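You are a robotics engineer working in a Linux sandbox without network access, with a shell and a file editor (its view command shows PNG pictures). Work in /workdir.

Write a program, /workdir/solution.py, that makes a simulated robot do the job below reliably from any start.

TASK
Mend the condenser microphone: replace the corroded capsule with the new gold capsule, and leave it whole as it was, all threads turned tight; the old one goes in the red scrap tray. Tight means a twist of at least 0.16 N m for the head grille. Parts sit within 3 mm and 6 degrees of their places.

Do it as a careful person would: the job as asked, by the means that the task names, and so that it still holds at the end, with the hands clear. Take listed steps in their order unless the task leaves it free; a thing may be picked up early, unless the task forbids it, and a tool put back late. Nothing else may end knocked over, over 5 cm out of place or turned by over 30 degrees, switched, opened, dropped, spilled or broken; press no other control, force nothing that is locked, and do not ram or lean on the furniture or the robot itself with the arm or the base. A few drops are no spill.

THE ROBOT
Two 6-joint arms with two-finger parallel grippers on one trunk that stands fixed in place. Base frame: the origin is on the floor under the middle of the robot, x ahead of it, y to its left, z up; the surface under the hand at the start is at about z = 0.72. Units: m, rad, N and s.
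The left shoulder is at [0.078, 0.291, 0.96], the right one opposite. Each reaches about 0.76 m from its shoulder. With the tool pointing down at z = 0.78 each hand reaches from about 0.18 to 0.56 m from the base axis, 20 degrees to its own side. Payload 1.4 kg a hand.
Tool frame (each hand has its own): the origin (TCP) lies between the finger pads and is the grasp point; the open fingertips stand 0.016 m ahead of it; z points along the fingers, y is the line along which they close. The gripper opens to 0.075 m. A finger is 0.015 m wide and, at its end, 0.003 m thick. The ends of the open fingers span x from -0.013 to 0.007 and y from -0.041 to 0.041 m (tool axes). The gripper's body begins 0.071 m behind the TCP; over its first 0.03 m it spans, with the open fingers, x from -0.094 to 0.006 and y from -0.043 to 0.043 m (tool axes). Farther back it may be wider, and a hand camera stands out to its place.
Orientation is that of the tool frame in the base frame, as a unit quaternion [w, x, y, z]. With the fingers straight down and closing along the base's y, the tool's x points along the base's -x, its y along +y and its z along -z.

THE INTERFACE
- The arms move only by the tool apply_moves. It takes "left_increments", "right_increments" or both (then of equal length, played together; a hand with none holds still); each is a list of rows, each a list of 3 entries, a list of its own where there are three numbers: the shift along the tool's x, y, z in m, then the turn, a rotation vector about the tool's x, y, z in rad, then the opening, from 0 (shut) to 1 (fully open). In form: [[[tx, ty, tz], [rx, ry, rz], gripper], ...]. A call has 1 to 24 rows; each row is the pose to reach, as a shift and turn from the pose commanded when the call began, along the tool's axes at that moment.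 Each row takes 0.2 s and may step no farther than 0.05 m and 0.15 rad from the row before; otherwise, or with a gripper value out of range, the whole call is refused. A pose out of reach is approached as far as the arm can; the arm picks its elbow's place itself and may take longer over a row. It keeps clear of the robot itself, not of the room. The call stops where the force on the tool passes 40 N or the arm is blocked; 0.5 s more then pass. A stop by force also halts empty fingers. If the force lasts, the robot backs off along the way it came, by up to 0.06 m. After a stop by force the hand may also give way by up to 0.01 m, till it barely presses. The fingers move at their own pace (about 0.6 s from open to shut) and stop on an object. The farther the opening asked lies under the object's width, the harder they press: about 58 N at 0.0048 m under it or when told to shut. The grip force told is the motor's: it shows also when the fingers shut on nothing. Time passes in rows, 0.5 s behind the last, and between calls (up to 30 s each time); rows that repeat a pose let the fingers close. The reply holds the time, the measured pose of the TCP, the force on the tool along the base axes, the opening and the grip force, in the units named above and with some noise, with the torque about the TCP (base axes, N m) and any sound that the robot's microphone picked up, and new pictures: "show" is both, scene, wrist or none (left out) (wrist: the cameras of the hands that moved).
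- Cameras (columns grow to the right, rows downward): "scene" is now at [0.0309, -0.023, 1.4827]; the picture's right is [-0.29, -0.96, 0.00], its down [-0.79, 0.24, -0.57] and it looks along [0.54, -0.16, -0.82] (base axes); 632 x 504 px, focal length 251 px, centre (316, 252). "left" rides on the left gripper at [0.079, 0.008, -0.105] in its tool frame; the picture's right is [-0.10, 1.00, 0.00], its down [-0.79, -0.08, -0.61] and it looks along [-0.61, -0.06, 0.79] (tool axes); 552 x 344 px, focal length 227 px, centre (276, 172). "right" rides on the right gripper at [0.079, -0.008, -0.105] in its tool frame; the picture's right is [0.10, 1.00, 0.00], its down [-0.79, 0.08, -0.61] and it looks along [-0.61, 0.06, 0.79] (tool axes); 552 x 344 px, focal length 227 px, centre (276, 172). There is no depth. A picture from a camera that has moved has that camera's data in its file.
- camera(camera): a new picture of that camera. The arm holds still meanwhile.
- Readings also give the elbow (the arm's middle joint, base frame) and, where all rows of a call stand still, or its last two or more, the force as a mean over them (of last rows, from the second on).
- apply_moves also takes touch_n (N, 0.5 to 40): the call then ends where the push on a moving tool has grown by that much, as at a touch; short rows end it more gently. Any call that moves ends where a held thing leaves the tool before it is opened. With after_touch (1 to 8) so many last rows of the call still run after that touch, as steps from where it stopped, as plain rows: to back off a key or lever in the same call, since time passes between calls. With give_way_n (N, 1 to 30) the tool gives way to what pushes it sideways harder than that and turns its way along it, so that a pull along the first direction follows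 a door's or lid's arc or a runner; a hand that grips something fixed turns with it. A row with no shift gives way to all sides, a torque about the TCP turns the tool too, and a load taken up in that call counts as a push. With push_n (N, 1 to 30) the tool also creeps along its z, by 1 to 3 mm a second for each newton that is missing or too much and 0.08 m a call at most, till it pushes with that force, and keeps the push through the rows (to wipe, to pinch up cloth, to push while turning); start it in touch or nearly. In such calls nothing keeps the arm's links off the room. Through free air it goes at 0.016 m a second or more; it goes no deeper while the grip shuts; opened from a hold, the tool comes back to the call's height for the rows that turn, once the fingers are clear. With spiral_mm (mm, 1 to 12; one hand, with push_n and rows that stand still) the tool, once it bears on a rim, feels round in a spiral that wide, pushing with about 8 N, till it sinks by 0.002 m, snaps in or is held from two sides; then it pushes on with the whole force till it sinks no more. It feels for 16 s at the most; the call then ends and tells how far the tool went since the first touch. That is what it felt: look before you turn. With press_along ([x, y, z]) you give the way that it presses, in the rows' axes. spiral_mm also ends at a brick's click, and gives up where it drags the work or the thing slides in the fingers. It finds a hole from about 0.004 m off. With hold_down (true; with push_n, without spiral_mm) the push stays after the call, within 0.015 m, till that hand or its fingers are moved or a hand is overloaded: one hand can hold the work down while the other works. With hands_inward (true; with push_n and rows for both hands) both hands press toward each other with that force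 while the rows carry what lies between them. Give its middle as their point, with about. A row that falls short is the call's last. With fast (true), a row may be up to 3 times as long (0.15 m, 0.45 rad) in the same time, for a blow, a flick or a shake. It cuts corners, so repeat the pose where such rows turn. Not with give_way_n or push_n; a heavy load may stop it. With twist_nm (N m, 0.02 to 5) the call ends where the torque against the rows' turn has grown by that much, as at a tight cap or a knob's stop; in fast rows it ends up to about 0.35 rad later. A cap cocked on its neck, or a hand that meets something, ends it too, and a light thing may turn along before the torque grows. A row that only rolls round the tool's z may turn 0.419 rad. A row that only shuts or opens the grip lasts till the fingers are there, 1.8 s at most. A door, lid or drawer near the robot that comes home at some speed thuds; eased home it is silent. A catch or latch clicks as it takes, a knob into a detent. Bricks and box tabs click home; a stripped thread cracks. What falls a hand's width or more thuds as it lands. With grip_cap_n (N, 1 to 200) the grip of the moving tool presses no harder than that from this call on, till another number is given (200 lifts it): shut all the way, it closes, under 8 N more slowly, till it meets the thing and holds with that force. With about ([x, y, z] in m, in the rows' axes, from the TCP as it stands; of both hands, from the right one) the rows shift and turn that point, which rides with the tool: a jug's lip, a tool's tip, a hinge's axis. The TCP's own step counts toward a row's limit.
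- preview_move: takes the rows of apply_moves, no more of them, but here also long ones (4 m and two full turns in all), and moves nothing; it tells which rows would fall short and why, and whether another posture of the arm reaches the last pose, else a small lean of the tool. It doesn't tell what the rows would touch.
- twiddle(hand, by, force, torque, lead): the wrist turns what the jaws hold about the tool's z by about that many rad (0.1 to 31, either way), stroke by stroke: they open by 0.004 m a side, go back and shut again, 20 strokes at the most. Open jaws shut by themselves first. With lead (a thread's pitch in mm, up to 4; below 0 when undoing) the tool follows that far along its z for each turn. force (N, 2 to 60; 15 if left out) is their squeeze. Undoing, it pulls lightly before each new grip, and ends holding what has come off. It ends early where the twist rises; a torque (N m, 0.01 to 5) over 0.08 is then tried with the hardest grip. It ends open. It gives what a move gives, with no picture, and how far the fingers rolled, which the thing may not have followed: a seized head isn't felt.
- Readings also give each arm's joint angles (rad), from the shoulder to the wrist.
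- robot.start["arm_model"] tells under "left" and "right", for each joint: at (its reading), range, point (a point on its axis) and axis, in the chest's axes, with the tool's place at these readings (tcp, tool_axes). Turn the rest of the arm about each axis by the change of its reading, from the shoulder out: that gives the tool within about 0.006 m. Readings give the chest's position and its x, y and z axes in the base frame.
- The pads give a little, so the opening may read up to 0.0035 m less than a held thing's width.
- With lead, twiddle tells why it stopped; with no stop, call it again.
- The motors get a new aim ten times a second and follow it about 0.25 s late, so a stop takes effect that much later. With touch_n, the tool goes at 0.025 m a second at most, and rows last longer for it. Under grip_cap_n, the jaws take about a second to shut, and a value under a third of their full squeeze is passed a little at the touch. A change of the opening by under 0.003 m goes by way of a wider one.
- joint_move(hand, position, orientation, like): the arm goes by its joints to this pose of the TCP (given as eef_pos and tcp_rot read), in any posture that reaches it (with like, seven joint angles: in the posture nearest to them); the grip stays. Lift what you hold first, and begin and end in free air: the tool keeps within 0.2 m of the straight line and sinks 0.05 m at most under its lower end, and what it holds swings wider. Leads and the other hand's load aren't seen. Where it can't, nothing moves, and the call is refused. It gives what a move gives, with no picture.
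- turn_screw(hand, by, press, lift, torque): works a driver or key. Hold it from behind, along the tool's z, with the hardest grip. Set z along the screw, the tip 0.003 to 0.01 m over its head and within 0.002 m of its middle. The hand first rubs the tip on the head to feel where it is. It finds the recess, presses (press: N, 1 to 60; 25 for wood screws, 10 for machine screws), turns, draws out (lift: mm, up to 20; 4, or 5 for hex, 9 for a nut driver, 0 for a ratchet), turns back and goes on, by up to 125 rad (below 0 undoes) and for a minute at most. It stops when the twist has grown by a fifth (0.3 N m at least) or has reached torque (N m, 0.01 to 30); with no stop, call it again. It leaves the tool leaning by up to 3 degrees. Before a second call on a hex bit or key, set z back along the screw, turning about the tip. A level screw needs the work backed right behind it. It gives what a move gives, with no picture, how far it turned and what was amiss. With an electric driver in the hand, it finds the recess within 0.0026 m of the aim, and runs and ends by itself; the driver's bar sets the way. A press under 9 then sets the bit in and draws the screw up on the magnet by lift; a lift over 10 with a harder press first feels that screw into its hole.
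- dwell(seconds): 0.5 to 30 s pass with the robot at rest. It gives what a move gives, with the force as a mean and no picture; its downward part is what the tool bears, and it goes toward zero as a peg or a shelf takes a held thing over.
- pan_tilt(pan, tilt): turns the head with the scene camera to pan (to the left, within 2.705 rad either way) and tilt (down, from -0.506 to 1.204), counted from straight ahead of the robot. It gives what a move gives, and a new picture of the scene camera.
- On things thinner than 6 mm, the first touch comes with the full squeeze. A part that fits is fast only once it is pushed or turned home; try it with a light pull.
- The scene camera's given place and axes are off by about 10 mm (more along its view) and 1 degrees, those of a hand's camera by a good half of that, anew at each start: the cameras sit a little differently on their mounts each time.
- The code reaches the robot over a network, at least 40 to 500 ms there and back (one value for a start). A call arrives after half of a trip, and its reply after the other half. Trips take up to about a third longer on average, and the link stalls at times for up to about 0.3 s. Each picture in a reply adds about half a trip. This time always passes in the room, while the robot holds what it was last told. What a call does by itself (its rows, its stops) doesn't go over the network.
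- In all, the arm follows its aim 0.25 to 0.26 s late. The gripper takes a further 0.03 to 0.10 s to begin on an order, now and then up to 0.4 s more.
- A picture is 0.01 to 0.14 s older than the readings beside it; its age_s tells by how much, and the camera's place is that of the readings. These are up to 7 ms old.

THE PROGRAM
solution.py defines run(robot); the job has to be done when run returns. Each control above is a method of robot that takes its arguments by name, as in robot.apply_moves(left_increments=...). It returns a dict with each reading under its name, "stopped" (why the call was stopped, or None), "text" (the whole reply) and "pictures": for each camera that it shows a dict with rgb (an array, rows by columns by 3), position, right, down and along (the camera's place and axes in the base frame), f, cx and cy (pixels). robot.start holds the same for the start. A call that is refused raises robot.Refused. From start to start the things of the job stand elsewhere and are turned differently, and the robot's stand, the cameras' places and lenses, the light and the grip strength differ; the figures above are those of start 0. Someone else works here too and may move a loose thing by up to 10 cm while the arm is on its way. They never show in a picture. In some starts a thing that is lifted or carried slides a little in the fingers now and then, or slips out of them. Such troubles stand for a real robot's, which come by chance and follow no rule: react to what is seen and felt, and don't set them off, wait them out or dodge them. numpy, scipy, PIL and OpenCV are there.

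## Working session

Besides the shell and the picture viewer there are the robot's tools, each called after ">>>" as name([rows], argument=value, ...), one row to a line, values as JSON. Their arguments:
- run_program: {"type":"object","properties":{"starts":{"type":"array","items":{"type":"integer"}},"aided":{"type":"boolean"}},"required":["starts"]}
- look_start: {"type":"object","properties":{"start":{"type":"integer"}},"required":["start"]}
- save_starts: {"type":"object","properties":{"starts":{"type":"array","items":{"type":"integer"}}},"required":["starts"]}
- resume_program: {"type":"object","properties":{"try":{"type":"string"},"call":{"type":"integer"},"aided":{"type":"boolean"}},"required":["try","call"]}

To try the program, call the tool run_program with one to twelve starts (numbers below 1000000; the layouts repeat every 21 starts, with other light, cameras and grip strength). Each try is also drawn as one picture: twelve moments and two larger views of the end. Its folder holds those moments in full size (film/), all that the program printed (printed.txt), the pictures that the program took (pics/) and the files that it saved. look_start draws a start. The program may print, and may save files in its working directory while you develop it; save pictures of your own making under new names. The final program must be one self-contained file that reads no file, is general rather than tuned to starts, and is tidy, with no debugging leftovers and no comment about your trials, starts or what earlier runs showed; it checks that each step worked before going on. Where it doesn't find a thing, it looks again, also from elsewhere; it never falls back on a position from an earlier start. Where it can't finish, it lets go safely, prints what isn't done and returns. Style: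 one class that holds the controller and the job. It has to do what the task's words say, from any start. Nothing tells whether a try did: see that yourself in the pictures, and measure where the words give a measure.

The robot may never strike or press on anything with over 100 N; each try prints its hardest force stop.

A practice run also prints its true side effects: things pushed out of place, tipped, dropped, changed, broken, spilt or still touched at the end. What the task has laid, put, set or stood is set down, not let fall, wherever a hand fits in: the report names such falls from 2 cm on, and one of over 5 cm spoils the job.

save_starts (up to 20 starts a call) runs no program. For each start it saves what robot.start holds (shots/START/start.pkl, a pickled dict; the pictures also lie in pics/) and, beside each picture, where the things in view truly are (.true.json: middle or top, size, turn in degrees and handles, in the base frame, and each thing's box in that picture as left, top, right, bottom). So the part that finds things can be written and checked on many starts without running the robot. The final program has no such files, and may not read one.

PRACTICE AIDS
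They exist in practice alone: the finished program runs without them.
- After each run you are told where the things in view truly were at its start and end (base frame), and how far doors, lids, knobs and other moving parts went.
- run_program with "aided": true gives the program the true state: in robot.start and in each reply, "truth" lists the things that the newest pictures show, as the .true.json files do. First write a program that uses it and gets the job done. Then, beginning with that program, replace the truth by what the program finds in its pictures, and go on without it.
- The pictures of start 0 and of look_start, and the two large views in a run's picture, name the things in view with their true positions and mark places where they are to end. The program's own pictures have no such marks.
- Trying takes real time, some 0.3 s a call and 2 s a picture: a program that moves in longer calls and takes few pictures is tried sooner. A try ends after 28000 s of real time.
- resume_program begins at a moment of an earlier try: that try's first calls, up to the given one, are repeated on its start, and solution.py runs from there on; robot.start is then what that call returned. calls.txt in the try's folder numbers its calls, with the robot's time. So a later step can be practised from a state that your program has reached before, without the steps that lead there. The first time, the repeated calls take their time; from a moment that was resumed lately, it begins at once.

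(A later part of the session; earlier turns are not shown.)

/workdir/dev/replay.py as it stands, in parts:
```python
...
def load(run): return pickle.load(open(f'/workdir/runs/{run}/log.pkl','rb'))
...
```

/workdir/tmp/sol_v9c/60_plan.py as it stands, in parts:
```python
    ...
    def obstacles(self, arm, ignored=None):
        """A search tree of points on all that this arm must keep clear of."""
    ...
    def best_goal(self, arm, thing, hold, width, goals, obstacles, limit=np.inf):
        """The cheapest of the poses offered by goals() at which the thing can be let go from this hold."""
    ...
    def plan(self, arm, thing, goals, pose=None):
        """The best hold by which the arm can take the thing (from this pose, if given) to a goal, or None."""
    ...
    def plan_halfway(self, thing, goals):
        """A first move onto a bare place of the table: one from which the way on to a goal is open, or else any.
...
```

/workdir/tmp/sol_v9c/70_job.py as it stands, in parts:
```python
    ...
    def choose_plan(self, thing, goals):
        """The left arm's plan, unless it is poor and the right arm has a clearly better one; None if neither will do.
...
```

```bash
cd /workdir && cat sol/60_plan.py; cat tmp/t50.py; cat dev/replay.py
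```

```text
    # ------------------------------------------------------------------ planning

    def hand_points(self, arm, q, opening):
        """Spheres (middles and radii) that cover the hand, its camera and the forearm."""
        p, R, _, places = self.chain(arm, q + arm.offsets)
        finger = FINGER_WIRES + [0, opening / 2, 0]
        hand = np.vstack([finger, finger * [1, -1, 1], PALM_WIRES, np.linspace((0.02, 0, -0.12), arm.camera_at, 3)])
        links = np.vstack([places[3:], np.linspace(places[2], places[3], 5)])
        radii = np.r_[np.zeros(2 * len(finger)), np.full(len(PALM_WIRES), 0.006), 0.02, 0.02, 0.028, np.full(8, 0.045)]
        return np.vstack([p + hand @ R.T, links]) + arm.shift, radii

    def obstacles(self, arm, ignored=None):
        """A search tree of points on all that this arm must keep clear of."""
        clouds = [self.clutter] + [thing.p + thing.shape.skin @ thing.R.T for thing in self.things
                                   if thing.p is not None and thing.on != "hand" and thing is not ignored]
        if self.facing is not None:
            clouds.append(self.mic.p + KNOB @ turn(UP * self.facing).T)
        if self.tray.p is not None:
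            corners = np.array([(1, 1, 2), (1, -1, 2), (-1, -1, 2), (-1, 1, 2), (1, 1, 2)]) * TRAY / 2
            clouds += [self.tray.p + np.linspace(a, b, 20) @ self.tray.R.T for a, b in zip(corners, corners[1:])]
        clouds += [self.hand_points(other, self.park_joints(other), FULL_OPEN)[0]
                   for other in self.arms.values() if other is not arm]
        return cKDTree(np.vstack(clouds))

    def clearance(self, arm, q, opening, obstacles, loaded=False):
        """The least gaps of the hand (and its load) to the obstacles and to the table."""
        points, radii = self.hand_points(arm, q, opening)
        if loaded:
            load = self.held(arm, *self.pose(arm, q))
            points = np.vstack([points, load.p + load.shape.skin @ load.R.T])
            radii = np.r_[radii, np.zeros(len(load.shape.skin))]
        stand = np.max([points[:, 0] - 0.18, np.abs(points[:, 1]) - 0.45, points[:, 2] - 0.875], axis=0)
        gaps = np.minimum(obstacles.query(points, distance_upper_bound=0.08)[0], stand) - radii
        return min(gaps.min(), 0.035), (points[:, 2] - radii).min() - self.level

    def go(self, arm, goal, opening=None):
        """Travel to these joint readings by a route that keeps well clear of everything; tight ends are glided."""
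        obstacles, loaded = self.obstacles(arm), arm.load is not None
        width = arm.load.width if loaded else opening or FULL_OPEN

        def room(q):
            return min(self.clearance(arm, q, width, obstacles, loaded))

        def way_to_room(q):
            ways = []
            for upward in (False, True):
                path = self.way_out(arm, q, 0.12, upward=upward)
                rooms = np.minimum([room(spot) for spot in path], 0.022)
                ways.append((rooms[:rooms.argmax() + 1].min() + rooms.max(), path[:rooms.argmax() + 1]))
            return max(ways, key=lambda way: way[0])[1]

        leave, arrive = way_to_room(self.joints(arm)), way_to_room(goal)[::-1]
        start, end, hub = leave[-1], arrive[0], self.survey_joints(arm, *SURVEY[0])
        routes = [[end]] + [[start - SHOULDER * a, end - SHOULDER * b, end] for a, b in
                            ((0, 0.12), (0.12, 0), (0.12, 0.12), (0.25, 0.25), (0.4, 0.4))]
        routes += [[start - SHOULDER * a, hub, end - SHOULDER * a, end] for a in (0, 0.15, 0.3)]
        enough, best = min(0.028, room(start) - 0.002, room(end) - 0.002), (-1.0, None)
        for route in routes:
            gap = min(room(q) for a, b in zip([start] + route, route)
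                      for q in np.linspace(a, b, 2 + int(np.abs(b - a).max() / 0.04)))
            best = max(best, (gap, route), key=lambda pair: pair[0])
            if gap > enough:
                break
        if best[0] < 0.012:
            raise self.Setback(f"there is no free way for the {arm.side} arm")
        if len(leave) > 1:
            self.glide(arm, leave[1:])
        grip = None if loaded or opening is None else opening / FULL_OPEN
        self.travel(arm, np.array(best[1]) + arm.droop, 0.028 if loaded else 0.035, grip=grip)
        if len(arrive) > 1:
            self.glide(arm, arrive)

    def park_joints(self, arm):
        return self.survey_joints(arm, *SURVEY[-1])

    def carrier(self):
        return next((arm for arm in self.arms.values() if arm.load), None)

    def take_over(self, arm):
        """Make this the working arm: the other one parks, and this one is calibrated if need be."""
        for other in self.arms.values():
            if other is not arm and np.abs(other.command - self.park_joints(other)).max() > 0.1:
                self.go(other, self.park_joints(other))
        if not arm.calibrated:
            fit = self.sight_mic(self.calibrate(arm), near=self.mic.p)
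            arm.shift = np.clip(self.mic.p - fit.p, -0.06, 0.06) if fit else arm.shift

    @staticmethod
    def tool_pose(p, R, hold):
        """The tool's pose (or poses) that puts a thing, held like this, at p and R."""
        return p - R @ (hold.p @ hold.R), R @ hold.R.T

    def awkwardness(self, arm, p, R):
        """A quick measure of how far tool poses are from the arm's easy postures."""
        out = unit((p - arm.points[0]) * [1, 1, 0])
        ahead, aside = ((way[..., None] * R).sum(-2).T for way in (out, cross(UP, out)))
        lean, swing, roll = np.arctan2(ahead[2], -R[..., 2, 2]), np.arcsin(np.clip(aside[2], -1, 1)), np.arctan2(*aside[:2])
        wrist = np.linalg.norm(p + R @ [-0.044, 0, -0.166] - arm.points[0] - 0.04 * UP, axis=-1)
        camera = (p + R @ arm.camera_at)[..., 2] - self.level
        possible = (np.abs(roll) < 2.15) & (lean > -1.1) & (lean < 1.7) & (wrist < 0.62) & (camera > 0.03)
        return np.where(possible, 0.2 * roll ** 2 + swing ** 2 + 0.6 * (lean - 0.35) ** 2, np.inf)

    def stance(self, arm, p, R, opening, obstacles):
        """The joint readings for a tool pose and the risk of working there; None if it cannot be taken."""
        q = self.solve(arm, p, R, margin=0.08)
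        if q is None:
            return None
        gap, height = self.clearance(arm, q, opening, obstacles)
        if gap < 0.004 or height < 0.001:
            return None
        margin = np.minimum(q - arm.limits[:, 0], arm.limits[:, 1] - q).min()
        risk = (2 * ramp(gap, 0.02, 0.004) + 0.5 * ramp(height, 0.008, 0.001)
                + ramp(margin, 0.25, 0.08) + 2.5 * ramp(q[2], 0.8, 0.3))
        return Record(q=q, cost=risk + self.awkwardness(arm, p, R))

    def holds(self, thing, pose):
        """The ways to hold a thing: its pose in the tool's axes, its width there, the opening to come in with and a cost.

        An upright capsule is held by its rim; one that stands on its rim, by its faces or else by the rim over its stem."""
        if thing is self.grille:
            ways = [(spin, 0.0, lean, (-0.008, 0, depth), 0.05, FULL_OPEN, 30 * (depth + 0.008))
                    for spin, lean, depth in lattice(np.arange(16) * np.pi / 8, np.arange(-2.9, 2.8, 0.2), [-0.008, 0.004])]
            ways += [(spin, 0.0, 0.0, ROLL_AXIS, 0.05, FULL_OPEN, 0.3) for spin in np.arange(16) * np.pi / 8]
        elif abs(pose.R[2, 1]) > 0.9:
            return self.flat_holds(pose)
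        elif pose.R[2, 0] < -0.7:
            ways = [(spin, -thing.rests[2][1][1], lean, (0, 0, 0.006), 0.009, opening, 2.6 - 40 * opening)
                    for spin, lean, opening in lattice([0, np.pi], np.arange(-0.6, 1.0, 0.15), [0.04, 0.025])]
            ways += [(spin, -0.85, lean, (0, 0, 0.012), 0.0325, 0.046, 4.0)
                     for spin, lean in lattice([np.pi / 2, -np.pi / 2], np.arange(-0.6, 1.0, 0.15))]
        else:
            ways = [(spin, tip, lean, (-0.002, 0, depth), 0.0325, 0.054, 1.2 * abs(tip) + 150 * (depth - 0.004))
                    for spin, tip, lean, depth in lattice([np.pi / 2, -np.pi / 2], np.arange(-0.6, 0.7, 0.2),
                                                          np.arange(-0.4, 1.9, 0.15), [0.004, 0.011])]
        return [Record(p=np.array(spot), R=(turn([0, tip, 0]) @ tool_axes(spin, lean)).T, width=width, opening=opening,
                       cost=cost + 0.5 * abs(lean - 0.35) + 1.5 * ramp(lean, 0.6, 1.4))
                for spin, tip, lean, spot, width, opening, cost in ways]

    @staticmethod
    def flat_holds(pose):
        """The ways to hold a lying capsule with the fingertips just over the table: across its rim, or from end to end."""
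        grips = [(tip, 0.0, 0.0325, 2.0 + 1.2 * abs(tip)) for tip in np.linspace(-0.66, 0.66, 7)]
        holds = []
        for tip, middle, width, cost in grips + [(np.pi / 2, -0.0074, 0.0475, 3.5)]:
            for side, lean, room in lattice([-1, 1], np.arange(-0.7, 0.85, 0.15), [0.02, 0.012]):
                R = tool_axes(bearing(pose.R[:, 0]) + tip + side * np.pi / 2, lean)
                p = pose.p + pose.R[:, 2] * middle - R @ [0, 0, 0.012]
                p[2] = pose.p[2] - CAPSULE_RESTS[1][0] + 0.0016 - (FINGER @ R[2]).min()
                holds.append(Record(p=(pose.p - p) @ R, R=R.T @ pose.R, width=width, opening=width + room,
                                    cost=cost + 150 * (0.02 - room)))
        return holds

    def best_goal(self, arm, thing, hold, width, goals, obstacles, limit=np.inf):
        """The cheapest of the poses offered by goals() at which the thing can be let go from this hold."""
        offers, best = goals(arm, thing, hold), None
        if not offers:
            return None
        costs, places, turns = map(np.array, zip(*offers))
        tool_p, tool_R = self.tool_pose(places, turns, hold)
        estimates = costs + self.awkwardness(arm, tool_p, tool_R)
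        for k in np.argsort(estimates, kind="stable"):
            if estimates[k] >= limit:
                break
            stance = self.stance(arm, tool_p[k], tool_R[k], width + 0.016, obstacles)
            if stance and stance.cost + costs[k] < limit:
                limit = stance.cost + costs[k]
                best = Record(q=stance.q, p=places[k], R=turns[k], cost=limit)
        return best

    def plan(self, arm, thing, goals, pose=None):
        """The best hold by which the arm can take the thing (from this pose, if given) to a goal, or None."""
        pose, obstacles = pose or thing, self.obstacles(arm, thing)
        sunk = self.level - (pose.p + thing.shape.skin @ pose.R.T)[:, 2].min()
        p, options = pose.p + UP * max(sunk, 0.0), []
        for hold in self.holds(thing, pose):
            hold.cost += self.doubt * self.random.random()
            options.append((hold.cost + self.awkwardness(arm, *self.tool_pose(p, pose.R, hold)), hold))
        best, limit = None, 16.0
        for estimate, hold in sorted(options, key=lambda option: option[0]):
            if estimate >= limit:
                break
            goal = self.best_goal(arm, thing, hold, hold.width, goals, obstacles, limit - estimate)
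            stance = goal and self.stance(arm, *self.tool_pose(p, pose.R, hold), hold.opening, obstacles)
            if stance and goal.cost + stance.cost + hold.cost < limit and all(
                    self.clearance(arm, q, hold.opening, obstacles)[0] > 0.003
                    for q in self.way_out(arm, stance.q, 0.06, spacing=0.03)):
                limit = goal.cost + stance.cost + hold.cost
                best = Record(arm=arm, hold=hold, cost=limit)
        return best

    @staticmethod
    def range_to(arm, p):
        return np.linalg.norm((p - arm.points[0])[..., :2], axis=-1)

    def free_spots(self, thing, arms, count):
        """Bare places of the table, each with a cost, that these arms reach and that leave room round the other things."""
        spots = GRID[::5, ::5][ndimage.binary_erosion(self.table, iterations=15)[::5, ::5]] + UP * self.level
        points = self.obstacles(self.left, thing).data
        room = cKDTree(points[points[:, 2] < self.level + 0.1, :2]).query(spots[:, :2])[0]
        middle = 0.4, np.mean([arm.points[0, 1] for arm in arms]) / 2
        cost = 4 * np.linalg.norm(spots[:, :2] - middle, axis=1) + 2 * ramp(room, 0.11, 0.05) + 2 * ramp(spots[:, 0], 0.37, 0.27)
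        cost += 4 * ramp(np.max([self.range_to(arm, spots) for arm in arms], axis=0), 0.42, 0.55)
        if self.gold.on == "table" and thing is not self.gold:
            cost += 2 * ramp(np.linalg.norm((spots - self.gold.p)[:, :2], axis=1), 0.22, 0.08)
        cost[room < 0.05], chosen = np.inf, []
        while len(chosen) < count and np.isfinite(cost.min()):
            chosen.append((cost.min(), spots[cost.argmin()]))
            cost[np.linalg.norm(spots - chosen[-1][1], axis=1) < 0.06] = np.inf
        return chosen

    def rest_poses(self, thing, arms, count):
        """Poses on bare places of the table, sixteen headings for each place and way to rest."""
        rests = thing.rests if thing is self.grille else thing.rests[:2]
        return [(cost + 2 * kind ** 2, spot + UP * height, turn(UP * yaw) @ turn(tilt))
                for cost, spot in self.free_spots(thing, arms, count)
                for kind, (height, tilt, _) in enumerate(rests) for yaw in np.arange(16) * np.pi / 8]

    def plan_via(self, first, second, thing, stops, goals):
        """The best move to one of these stops (each a list of like poses) from which the second arm can go on to a goal."""
        best, began = None, time.process_time()
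        for poses in sorted(stops, key=lambda poses: poses[0][0]):
            def there(*_, poses=poses):
                return poses
            cost, p, R = poses[0]
            if (best and best.cost < cost + 2) or time.process_time() - began > (PONDER / 2 if best else PONDER):
                break
            plan = self.plan(first, thing, there)
            onward = plan and self.plan(second, thing, goals, Record(p=p, R=R))
            if onward and (not best or plan.cost + onward.cost < best.cost):
                best = Record(plan=plan, goals=there, cost=plan.cost + onward.cost)
        return best

    def plan_halfway(self, thing, goals):
        """A first move onto a bare place of the table: one from which the way on to a goal is open, or else any.

        A grille that cannot be stood up as it lies is first laid with its top slantwise toward the arm."""
        def by_range(p):
            return sorted(self.arms.values(), key=lambda arm: self.range_to(arm, p))

        second = by_range(self.tray.p)[0] if thing is self.old else self.left
        anywhere = list(filter(None, [self.plan(arm, thing, self.aside) for arm in by_range(thing.p)]))
        if not anywhere:
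            thing.on = "lost"
            raise self.Setback(f"there is no way to take hold of the {thing.name}")
        ways, detours = [], []
        for first in (plan.arm for plan in anywhere):
            poses = self.rest_poses(thing, [first, second], 8 if thing is self.grille else 3)
            stops = [[pose] for pose in poses[::2]]
            if thing is self.grille:
                standing = [pose for pose in poses if pose[2][2, 2] > 0.9]
                lying = [[(cost, p, R)] for cost, p, R in poses
                         if -0.75 < R[:, 2] @ unit((p - second.points[0]) * [1, 1, 0]) < -0.2]
                detours.append((first, lying, lambda *_, standing=standing: standing))
                stops = [standing[k:k + 16] for k in range(0, len(standing), 16)]
            ways.append((first, stops, goals))
        for first, stops, onward in ways + detours:
            best = self.plan_via(first, second, thing, stops, onward)
            if best:
                return best.plan, best.goals
        return anywhere[0], self.aside

    def aside(self, arm, thing, hold):
        """Poses on bare places of the table, or just over them for a thing that has slid up between the fingers.

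        A capsule may also be stood on its rim, with its stem toward the arm or to either side."""
        poses = self.rest_poses(thing, [arm], 8)
        if thing is not self.grille:
            height, tilt, _ = thing.rests[2]
            poses += [(cost + 5, spot + UP * height, turn(UP * (bearing(spot - arm.points[0]) + yaw)) @ turn(tilt))
                      for cost, spot in self.free_spots(thing, [arm], 2) for yaw in (0, 1, -1)]
        return [(cost + 800 * rise, p + UP * rise, R) for cost, p, R in poses
                for rise in ((0, 0.005, 0.01) if thing.on == "hand" else (0,))]

    def in_tray(self, arm, thing, hold):
        """Poses that lay a capsule down in the tray, the more tipped over the better."""
        out, poses = unit((self.tray.p - arm.points[0]) * [1, 1, 0]), []
        for nearer, swing, lean in lattice([0.0, 0.012, 0.024], [0.0, -0.7, 0.7], [-0.2, 0.0, 0.25, 0.5, 0.7]):
            R = tool_axes(bearing(out) + swing, lean) @ hold.R
            spot = self.tray.p - nearer * out + UP * (0.004 - (thing.shape.skin @ R[2]).min())
            poses.append((2500 * nearer ** 2 + 0.4 * ramp(R[2, 2], 0.6, 0.9) + 3 * ramp(R[2, 2], 0.9, 0.97), spot, R))
        return poses

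    def in_socket(self, _, thing, hold):
        """The capsule seated with either face to the front; failing that at any turn, to be taken anew from there."""
        if abs(hold.R[1, 0]) < 0.7:
            return []
        hidden = 3 * ramp(hold.R[0, 2], 0.0, 0.3)
        return [(hidden + 4 * (step % 8 > 0), self.mic.p + self.mic.R[:, 2] * thing.seat,
                 self.mic.R @ turn(UP * (self.facing + (step + 4) * np.pi / 8)))
                for step in range(0, 16, 8 if thing.on == "mic" else 1)]

    def on_boss(self, arm, thing, hold):
        """The grille on the start of its thread, if it is held so that the wrist's roll turns it."""
        if arm is not self.left or np.any(np.abs(hold.p - ROLL_AXIS) > (0.004, 0.004, 0.007)) or hold.R[2, 2] > -0.9985:
            return []
        return [(0.0, self.mic.p + self.mic.R[:, 2] * thing.seat, self.mic.R @ turn(UP * yaw))
                for yaw in np.arange(32) * np.pi / 16]
import sys; sys.path.insert(0,'/workdir/tmp')
from chain import *
import cover
D=load('040_start141'); print(sorted(D['snaps']))
def go(n):
    s=at(D,n,out=null); thing=s.grille; thing.on='table'; out=[]; t0=time.process_time()
    if n==331: thing.p=np.array([0.3917,0.3336,0.744])
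    for hop in range(5):
        g=s.on_boss; plan=s.choose_plan(thing,g); final=plan is not None
        if plan is None: plan,g=s.plan_halfway(thing,g)
        thing.on='hand'
        goal=s.best_goal(plan.arm,thing,plan.hold,plan.hold.width,g,s.obstacles(plan.arm))
        print(n,plan.arm.side,g.__name__,round(plan.cost,1),'hold up',plan.hold.R[:,2].round(2),'->',goal.p.round(3),goal.R[:,2].round(2),round(time.process_time()-t0),flush=True)
        thing.p,thing.R,thing.on=goal.p,goal.R,'table'
        if final: break
from multiprocessing import Pool
with Pool(2) as P: P.map(go,[331,433],1)
import glob,sys,pickle,os,numpy as np
sys.path.insert(0,'/workdir/dev')
import viz
src=''.join(open(f).read() for f in sorted(glob.glob('/workdir/sol/*.py')))+open('/workdir/dev/devkit.py').read()
open('/workdir/tmp/built.py','w').write(src)
exec(compile(src,'/workdir/tmp/built.py','exec'))
class Done(Exception): pass
class Replay:
    class Refused(Exception): pass
    def __init__(s,D,n,until): s.D=D; s.i=n-D['base']; s.start=D['log'][s.i][2]; s.until=until
    def __getattr__(s,name):
        def f(**k):
            s.i+=1
            if s.i>=len(s.D['log']) or s.i+s.D['base']>s.until: raise Done()
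            e=s.D['log'][s.i]
            if e[0]!=name or e[1].get('show')!=k.get('show'): print('REPLAY DIVERGES at',s.i+s.D['base']); raise Done()
            return e[2]
        return f
def load(run): return pickle.load(open(f'/workdir/runs/{run}/log.pkl','rb'))
def at(run,n,until=10**9,out=sys.stdout):
    D=load(run) if isinstance(run,str) else run
    if n==0: return Dev(Replay(D,0,until),out=out)
    return Dev(Replay(D,n,until),dict(call=n,state=D['snaps'][n]),out=out)
def upto(run,n,quiet=True):
    """state just as call n returned (and all computing after it done)"""
    D=load(run) if isinstance(run,str) else run
    k=max([c for c in D['snaps'] if c<n] or [0]); s=at(D,k,n,open(os.devnull,'w') if quiet else sys.stdout)
    try: s.mend()
    except Done: pass
    s._out=sys.stdout; s._depth=0
    return s
def view_at(s,D,n):
    r=D['log'][n-D['base']][2]; cam=[c for c in r['pictures'] if c!='scene'][0]
    v=s.develop(s.view_of(cam,r)); v.truth={t['name']:t for t in r.get('truth',[]) or [] if 'centre' in t}; return v
def up(view,sc,gamma=0.8):
    im=np.clip(255*(view.rgb[...,::-1]/255.)**gamma,0,255).astype(np.uint8)
    return cv2.resize(im,None,fx=sc,fy=sc,interpolation=cv2.INTER_CUBIC)
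def cut(im,uv,half,sc,label=''):
    u,v=(np.array(uv)*sc).astype(int); h=int(half*sc)
    im=cv2.copyMakeBorder(im,h,h,h,h,cv2.BORDER_CONSTANT); u=np.clip(u,0,im.shape[1]-2*h); v=np.clip(v,0,im.shape[0]-2*h)
    c=np.ascontiguousarray(im[v:v+2*h,u:u+2*h][::-1,::-1]); cv2.putText(c,str(label),(3,14),0,0.5,(0,255,0),1); return c
def Rz(a): return turn([0,0,a])
def draw(m,v,things,sc=4,gamma=0.7):
    im=up(v,sc,gamma=gamma)
    for t in things:
        e=m.outline(v,t,[o for o in things if o is not t])
        if not len(e.points): continue
        px=m.project(v,t.p+e.points@t.R.T); off,cl=m.find_edges(v,e,px,2)
        ok=(cl>0.5)&(np.abs(off)<1.2)
        viz.dots(im,px[ok],sc,(0,255,0),1); viz.dots(im,px[~ok],sc,(255,0,255),1)
    return im
CAP=1e9; MAXSET=1e9
```

```bash
cd /workdir && cat > tmp/t60.py <<'E'
import sys; sys.path.insert(0,'/workdir/tmp')
from chain import *
D=load('041_start140'); print(sorted(D['snaps']))
for n in sorted(D['snaps'])[:4]:
    s=at(D,n,out=null); g=s.gold
    print(n,[ (t.name,t.on) for t in s.things], g.p, g.R.round(2).tolist() if g.R is not None else None)
s=at(D,81,out=null); thing=s.gold; s.old.on='tray'; s.old.p=None
t0=time.process_time()
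for hop in range(4):
    g=s.in_socket; plan=s.choose_plan(thing,g); final=plan is not None
    if plan is None: plan,g=s.plan_halfway(thing,g)
    thing.on='hand'
    goal=s.best_goal(plan.arm,thing,plan.hold,plan.hold.width,g,s.obstacles(plan.arm))
    print(plan.arm.side,g.__name__,round(plan.cost,1),'holdcost',round(plan.hold.cost,2),'w',plan.hold.width,'hold p',plan.hold.p.round(4),'R',plan.hold.R.round(2).tolist(),'->',goal.p.round(3),goal.R.round(2).tolist(),round(time.process_time()-t0),flush=True)
    thing.p,thing.R,thing.on=goal.p,goal.R,'table'
    if final: break
E
python tmp/t60.py; cat dev/job.py; grep -n "Trying\|Setback\|plan" runs/041_start140/dev.txt | head -60
```

```text
[14, 55, 64, 81, 99, 112, 120, 131, 139, 151, 159, 183, 192, 208, 226, 263, 282, 318, 351, 403]
14 [('microphone', 'table'), ('grille', 'thread'), ('corroded capsule', 'mic'), ('gold capsule', 'table')] [0.4126 0.1958 0.7284] [[0.99, -0.02, -0.14], [-0.14, -0.13, -0.98], [0.0, 0.99, -0.13]]
55 [('microphone', 'table'), ('grille', 'hand'), ('corroded capsule', 'mic'), ('gold capsule', 'table')] [0.4126 0.1958 0.7284] [[0.99, -0.02, -0.14], [-0.14, -0.13, -0.98], [0.0, 0.99, -0.13]]
64 [('microphone', 'table'), ('grille', 'table'), ('corroded capsule', 'mic'), ('gold capsule', 'table')] [0.4126 0.1958 0.7284] [[0.99, -0.02, -0.14], [-0.14, -0.13, -0.98], [0.0, 0.99, -0.13]]
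81 [('microphone', 'table'), ('grille', 'table'), ('corroded capsule', 'tray'), ('gold capsule', 'table')] [0.4126 0.1958 0.7284] [[0.99, -0.02, -0.14], [-0.14, -0.13, -0.98], [0.0, 0.99, -0.13]]
left in_socket 8.7 holdcost 2.0 w 0.0325 hold p [0.0001 0.     0.0117] R [[0.0, 0.26, -0.96], [1.0, -0.0, 0.0], [-0.0, -0.96, -0.26]] -> [0.309 0.175 0.857] [[0.95, -0.31, 0.02], [0.31, 0.95, 0.0], [-0.02, 0.0, 1.0]] 2
MAXSET=6; CAP=1200
def experiment(s):
    s.mend()
47:[64 t=172] plan left corroded capsule in_tray (np.float64(0.81), array([-0.002,  0.   ,  0.004]), array([ 0.1,  0. , -1. ])) 0.1s
71:[81 t=205] plan left gold capsule lay (np.float64(3.42), array([-0.0001,  0.    ,  0.0117]), array([-0.94,  0.  ,  0.33])) 0.1s
93:[99 t=242] plan left gold capsule lay (np.float64(3.64), array([-0.   ,  0.   ,  0.011]), array([-0.98, -0.  ,  0.2 ])) 0.1s
121:[120 t=286] plan left gold capsule lay (np.float64(3.03), array([-0.   ,  0.   ,  0.011]), array([-0.99, -0.  ,  0.16])) 0.1s
147:[139 t=323] plan left gold capsule lay (np.float64(2.72), array([-0.   , -0.   ,  0.011]), array([-0.99, -0.  ,  0.17])) 0.1s
173:[159 t=366] plan left gold capsule in_socket (np.float64(11.36), array([0.0001, 0.    , 0.0114]), array([-0.97, -0.22, -0.13])) 1.6s
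174:[159 t=366] plan right gold capsule in_socket None 0.6s
198:[183 t=429] plan left gold capsule in_socket (np.float64(9.19), array([ 0.0001, -0.    ,  0.0114]), array([-1.  , -0.01, -0.08])) 1.7s
199:[183 t=429] plan right gold capsule in_socket None 0.8s
208:[190 t=450] !! Setback the gold capsule is not where it was
213:[192 t=458] plan left gold capsule in_socket (np.float64(8.37), array([0.0008, 0.    , 0.0128]), array([ 0.77, -0.22, -0.61])) 0.8s
214:[192 t=458] plan right gold capsule in_socket None 0.7s
226:[204 t=492] !! Setback the gold capsule slipped out of the fingers
248:[216 t=522] plan left gold capsule in_socket (np.float64(8.98), array([ 0.0008, -0.    ,  0.0128]), array([ 0.77, -0.22, -0.6 ])) 0.6s
249:[216 t=522] plan right gold capsule in_socket None 0.6s
258:[224 t=549] !! Setback the gold capsule is not where it was
280:[234 t=575] plan left gold capsule in_socket (np.float64(9.74), array([ 0.0001, -0.    ,  0.0114]), array([-0.99, -0.  , -0.12])) 0.9s
281:[234 t=575] plan right gold capsule in_socket None 0.7s
316:[263 t=664] plan left gold capsule in_socket (np.float64(0.9), array([-0.002,  0.   ,  0.004]), array([-0.2 ,  0.  , -0.98])) 0.1s
349:[282 t=706] plan left gold capsule in_socket (np.float64(0.7), array([-0.002,  0.   ,  0.004]), array([-0.2 ,  0.  , -0.98])) 0.1s
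412:[318 t=789] plan left grille on_boss (np.float64(0.63), array([-0.044,  0.   , -0.009]), array([ 0.,  0., -1.])) 0.1s
```

```bash
cd /workdir && cat dev/devkit.py | head -150; grep -c . runs/*/dev.txt | tail -70
```

```text
import pickle, time, traceback
np.set_printoptions(precision=4,suppress=True,linewidth=220)
TN={'microphone':('microphone body',0.0565),'grille':('head grille',0.0),'corroded capsule':('corroded capsule',-0.0075),'gold capsule':('gold capsule',-0.0075)}
class Dev(MicrophoneMender):
    def __init__(s,robot,resume=None,out=None):
        resume=resume or globals().get('RESUME')
        s._base=resume['call'] if resume else 0; s._log=[['start',{},robot.start]]; s._out=out or open('dev.txt','w'); s._snaps={}; s._depth=0; s._t0=time.process_time()
        s._resumed=bool(resume)
        if resume:
            s.__dict__.update(pickle.loads(resume['state'])); s.robot=robot; s.state=robot.start; s.__dict__.setdefault('bare',cKDTree(s.clutter[:,:2]).query(GRID[...,:2])[0]>0.008)
        else: super().__init__(robot)
    def n(s): return s._base+len(s._log)-1
    def snap(s): s._snaps.setdefault(s.n(),pickle.dumps({k:v for k,v in s.__dict__.items() if k not in ('robot','state') and not k.startswith('_')}))
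    def say(s,*a): print(f'[{s.n()} t={s.state["time"]:.0f}]'+' '*s._depth,*a,file=s._out); s._out.flush()
    def call(s,name,**k):
        if s.state['time']>globals().get('CAP',1000) or s.__dict__.get('_setbacks',0)>globals().get('MAXSET',4): raise RuntimeError('dev cap')
        r=super().call(name,**k)
        s._log.append([name,k,r])
        x=[l for l in r['text'].split('\n') if not l.startswith(('left_','right_','chest','head pan','time')) and l.strip() and 'picture' not in l.lower() and 'joints allow' not in l]
        if x: s.say('>',name,' | '.join(x)[:300])
        return r
    def rep(s,arm,tag=''):
        h=arm.side; r=s.state; p,R=s.pose(arm)
        s.say(tag,'p',p,'z',R[:,2].round(3),'dq',((arm.command-s.joints(arm))*1000).round().astype(int),'roll',round(s.joints(arm)[5],3),'F',r[h+'_contact_force'],'w',r[h+'_width'])
    def truth(s,name,fresh=False):
        for _,_,r in reversed(s._log):
            for t in r.get('truth',[]) or []:
                if t['name']==name and 'centre' in t: return t
            if fresh and r.get('pictures'): return None
    def vs(s,name,p,R):
        tn,h=TN[name]; t=s.truth(tn,True)
        if not t: return 'notruth'
        return f"T{t['centre']} y{t['yaw']} t{t['tilt']} d{((p+R[:,2]*h-t['centre'])*1000).round(1)} yaw{np.degrees(bearing(R[:,0])):.0f} tilt{np.degrees(np.arccos(np.clip(R[2,2],-1,1))):.1f}"
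    def save(s):
        s.snap(); pickle.dump(dict(base=s._base,log=s._log,snaps=s._snaps),open('log.pkl','wb'))
    def survey(s):
        if s._resumed: return
        super().survey(); s.say('SURVEY',s.level,'mic',s.vs('microphone',s.mic.p,s.mic.R),'gold',s.gold.p,'tray',s.tray.p,'cpu',round(time.process_time()-s._t0))
    def advance(s):
        s.snap(); s.say('== ADVANCE',[(t.name[:4],t.on,t.home) for t in s.things],'cpu',round(time.process_time()-s._t0))
        try: super().advance()
        except s.Trouble as e: s.say('!!',type(e).__name__,e); s._setbacks=s.__dict__.get('_setbacks',0)+1; raise
    def fit(s,*a,**k):
        f=super().fit(*a,**k); s.__dict__.setdefault('_fits',[]).append(f.support); return f
    def sup(s): 
        x=np.round(s.__dict__.get('_fits',[]),2); s._fits=[]; return f'sup {x.max():.2f}' if len(x) else 'sup -'
    def track(s,thing,view):
        s.sup(); b=thing.p; r=super().track(thing,view); s.say('track',thing.name,r,s.sup(),'moved',((thing.p-b)*1000).round(1),s.vs(thing.name,thing.p,thing.R)); return r
    def track_rider(s,thing,view,*a):
        s.sup(); r=super().track_rider(thing,view,*a); s.say('rider',thing.name,r,s.sup(),*(('rel',((thing.p-s.mic.p)@s.mic.R*1000).round(1),s.vs(thing.name,thing.p,thing.R)) if r else ())); return r
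    def gauge_hold(s,arm,view):
        s.sup(); super().gauge_hold(arm,view); l=view.load[0]; s.say('hold',arm.load.name,s.sup(),(arm.hold.p*1000).round(1),'up',arm.hold.R[:,2].round(3),s.vs(arm.load.name,l.p,l.R))
    def search(s,thing,views,near=None,**k):
        r=super().search(thing,views,near,**k); s.say('search',thing.name,len(views),r and (round(r.score,2),r.p,s.vs(thing.name,r.p,r.R))); return r
    def read_badge(s,view):
        r=super().read_badge(view); r is not None and s.say('badge yaw',round(np.degrees(wrap(r+np.pi/2)),1)); return r
    def plan(s,arm,thing,goals,pose=None):
        t=time.process_time(); r=super().plan(arm,thing,goals,pose)
        if pose is None and goals.__name__!='there': s.say('plan',arm.side,thing.name,goals.__name__,r and (round(r.cost,2),r.hold.p,r.hold.R[:,2].round(2)),f'{time.process_time()-t:.1f}s')
        return r
def _trace(name,after):
    f=getattr(MicrophoneMender,name,None)
    if f is None: return
    def g(s,*a,**k):
        d=[x.side if hasattr(x,'side') else x.name if hasattr(x,'name') else round(x,4) if isinstance(x,float) else x if isinstance(x,(int,str)) else '' for x in a]
        if not after and name!='take_over': s.say(name,*d)
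        s._depth+=1
        try: r=f(s,*a,**k)
        finally: s._depth-=1
        arm=a[0] if a and hasattr(a[0],'side') else None
        if after and arm:
            x=''
            if name in('feel_round','trim','lower','wiggle','press','line_up') and arm.load and s.mic.p is not None and np.linalg.norm(s.off_axis(arm)[:2])<0.02: x=f'foot {(s.off_axis(arm)*1000).round(1)}'
            if name=='trim': x+=f' miss {(s.entry_miss(arm,a[1])*1000).round(2)}'
            if name=='settle': x=f'miss {((s.pose(arm,a[1])[0]-s.pose(arm)[0])*1000).round(1)}'
            s.rep(arm,f"{name} {' '.join(map(str,d[1:]))} {x} {'' if r is None or isinstance(r,dict) else r}")
        elif after: s.say(name,*d,'->',r)
        return r
    setattr(Dev,name,g)
for _n in 'rake draw_near pick set_down scrap plug_in put_on unscrew screw_down straddle find take_over land enter stand_clear plan_halfway approach_mic retreat find_tray'.split(): _trace(_n,False)
for _n in 'go come_down lift settle grasp lower press wiggle trim screw swing comes_free tighten let_go search_tray lies_in_tray'.split(): _trace(_n,True)
def run(robot):
    s=Dev(robot)
    try: experiment(s)
    except Exception:
        s.say(traceback.format_exc()); print('EXC',traceback.format_exc()[-600:])
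    finally: s.say('END cpu',round(time.process_time()-s._t0)); s.save()
runs/028_start47/dev.txt:138
runs/028_start48/dev.txt:213
runs/029_start49/dev.txt:268
runs/029_start51/dev.txt:198
runs/029_start54/dev.txt:195
runs/029_start55/dev.txt:68
runs/029_start57/dev.txt:244
runs/029_start58/dev.txt:281
runs/029_start59/dev.txt:189
runs/029_start60/dev.txt:201
runs/029_start64/dev.txt:194
runs/029_start65/dev.txt:242
runs/029_start67/dev.txt:211
runs/029_start68/dev.txt:297
runs/030_start69/dev.txt:633
runs/030_start71/dev.txt:189
runs/030_start74/dev.txt:201
runs/030_start76/dev.txt:195
runs/030_start77/dev.txt:248
runs/030_start78/dev.txt:267
runs/030_start82/dev.txt:253
runs/030_start83/dev.txt:191
runs/030_start84/dev.txt:317
runs/030_start87/dev.txt:214
runs/030_start89/dev.txt:208
runs/030_start99/dev.txt:299
runs/031_start103/dev.txt:79
runs/031_start105/dev.txt:188
runs/031_start106/dev.txt:174
runs/031_start107/dev.txt:154
runs/031_start108/dev.txt:283
runs/031_start109/dev.txt:188
runs/031_start110/dev.txt:213
runs/031_start111/dev.txt:149
runs/031_start112/dev.txt:201
runs/031_start116/dev.txt:91
runs/031_start119/dev.txt:241
runs/031_start120/dev.txt:158
runs/032_start120/dev.txt:33
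runs/033_start109/dev.txt:10
runs/034_start109/dev.txt:190
runs/035_start103/dev.txt:311
runs/035_start106/dev.txt:188
runs/035_start107/dev.txt:231
runs/035_start111/dev.txt:200
runs/035_start116/dev.txt:188
runs/035_start120/dev.txt:259
runs/035_start121/dev.txt:205
runs/035_start122/dev.txt:183
runs/035_start123/dev.txt:192
runs/035_start124/dev.txt:207
runs/035_start49/dev.txt:306
runs/035_start99/dev.txt:242
runs/037_start126/dev.txt:259
runs/038_start126/dev.txt:147
runs/039_start126/dev.txt:60
runs/040_start137/dev.txt:335
runs/040_start138/dev.txt:327
runs/040_start139/dev.txt:54
runs/040_start140/dev.txt:53
runs/040_start141/dev.txt:772
runs/040_start142/dev.txt:273
runs/040_start143/dev.txt:95
runs/040_start144/dev.txt:62
runs/041_start139/dev.txt:281
runs/041_start140/dev.txt:492
runs/041_start141/dev.txt:283
runs/041_start143/dev.txt:429
runs/041_start144/dev.txt:325
runs/041_start69/dev.txt:203
```

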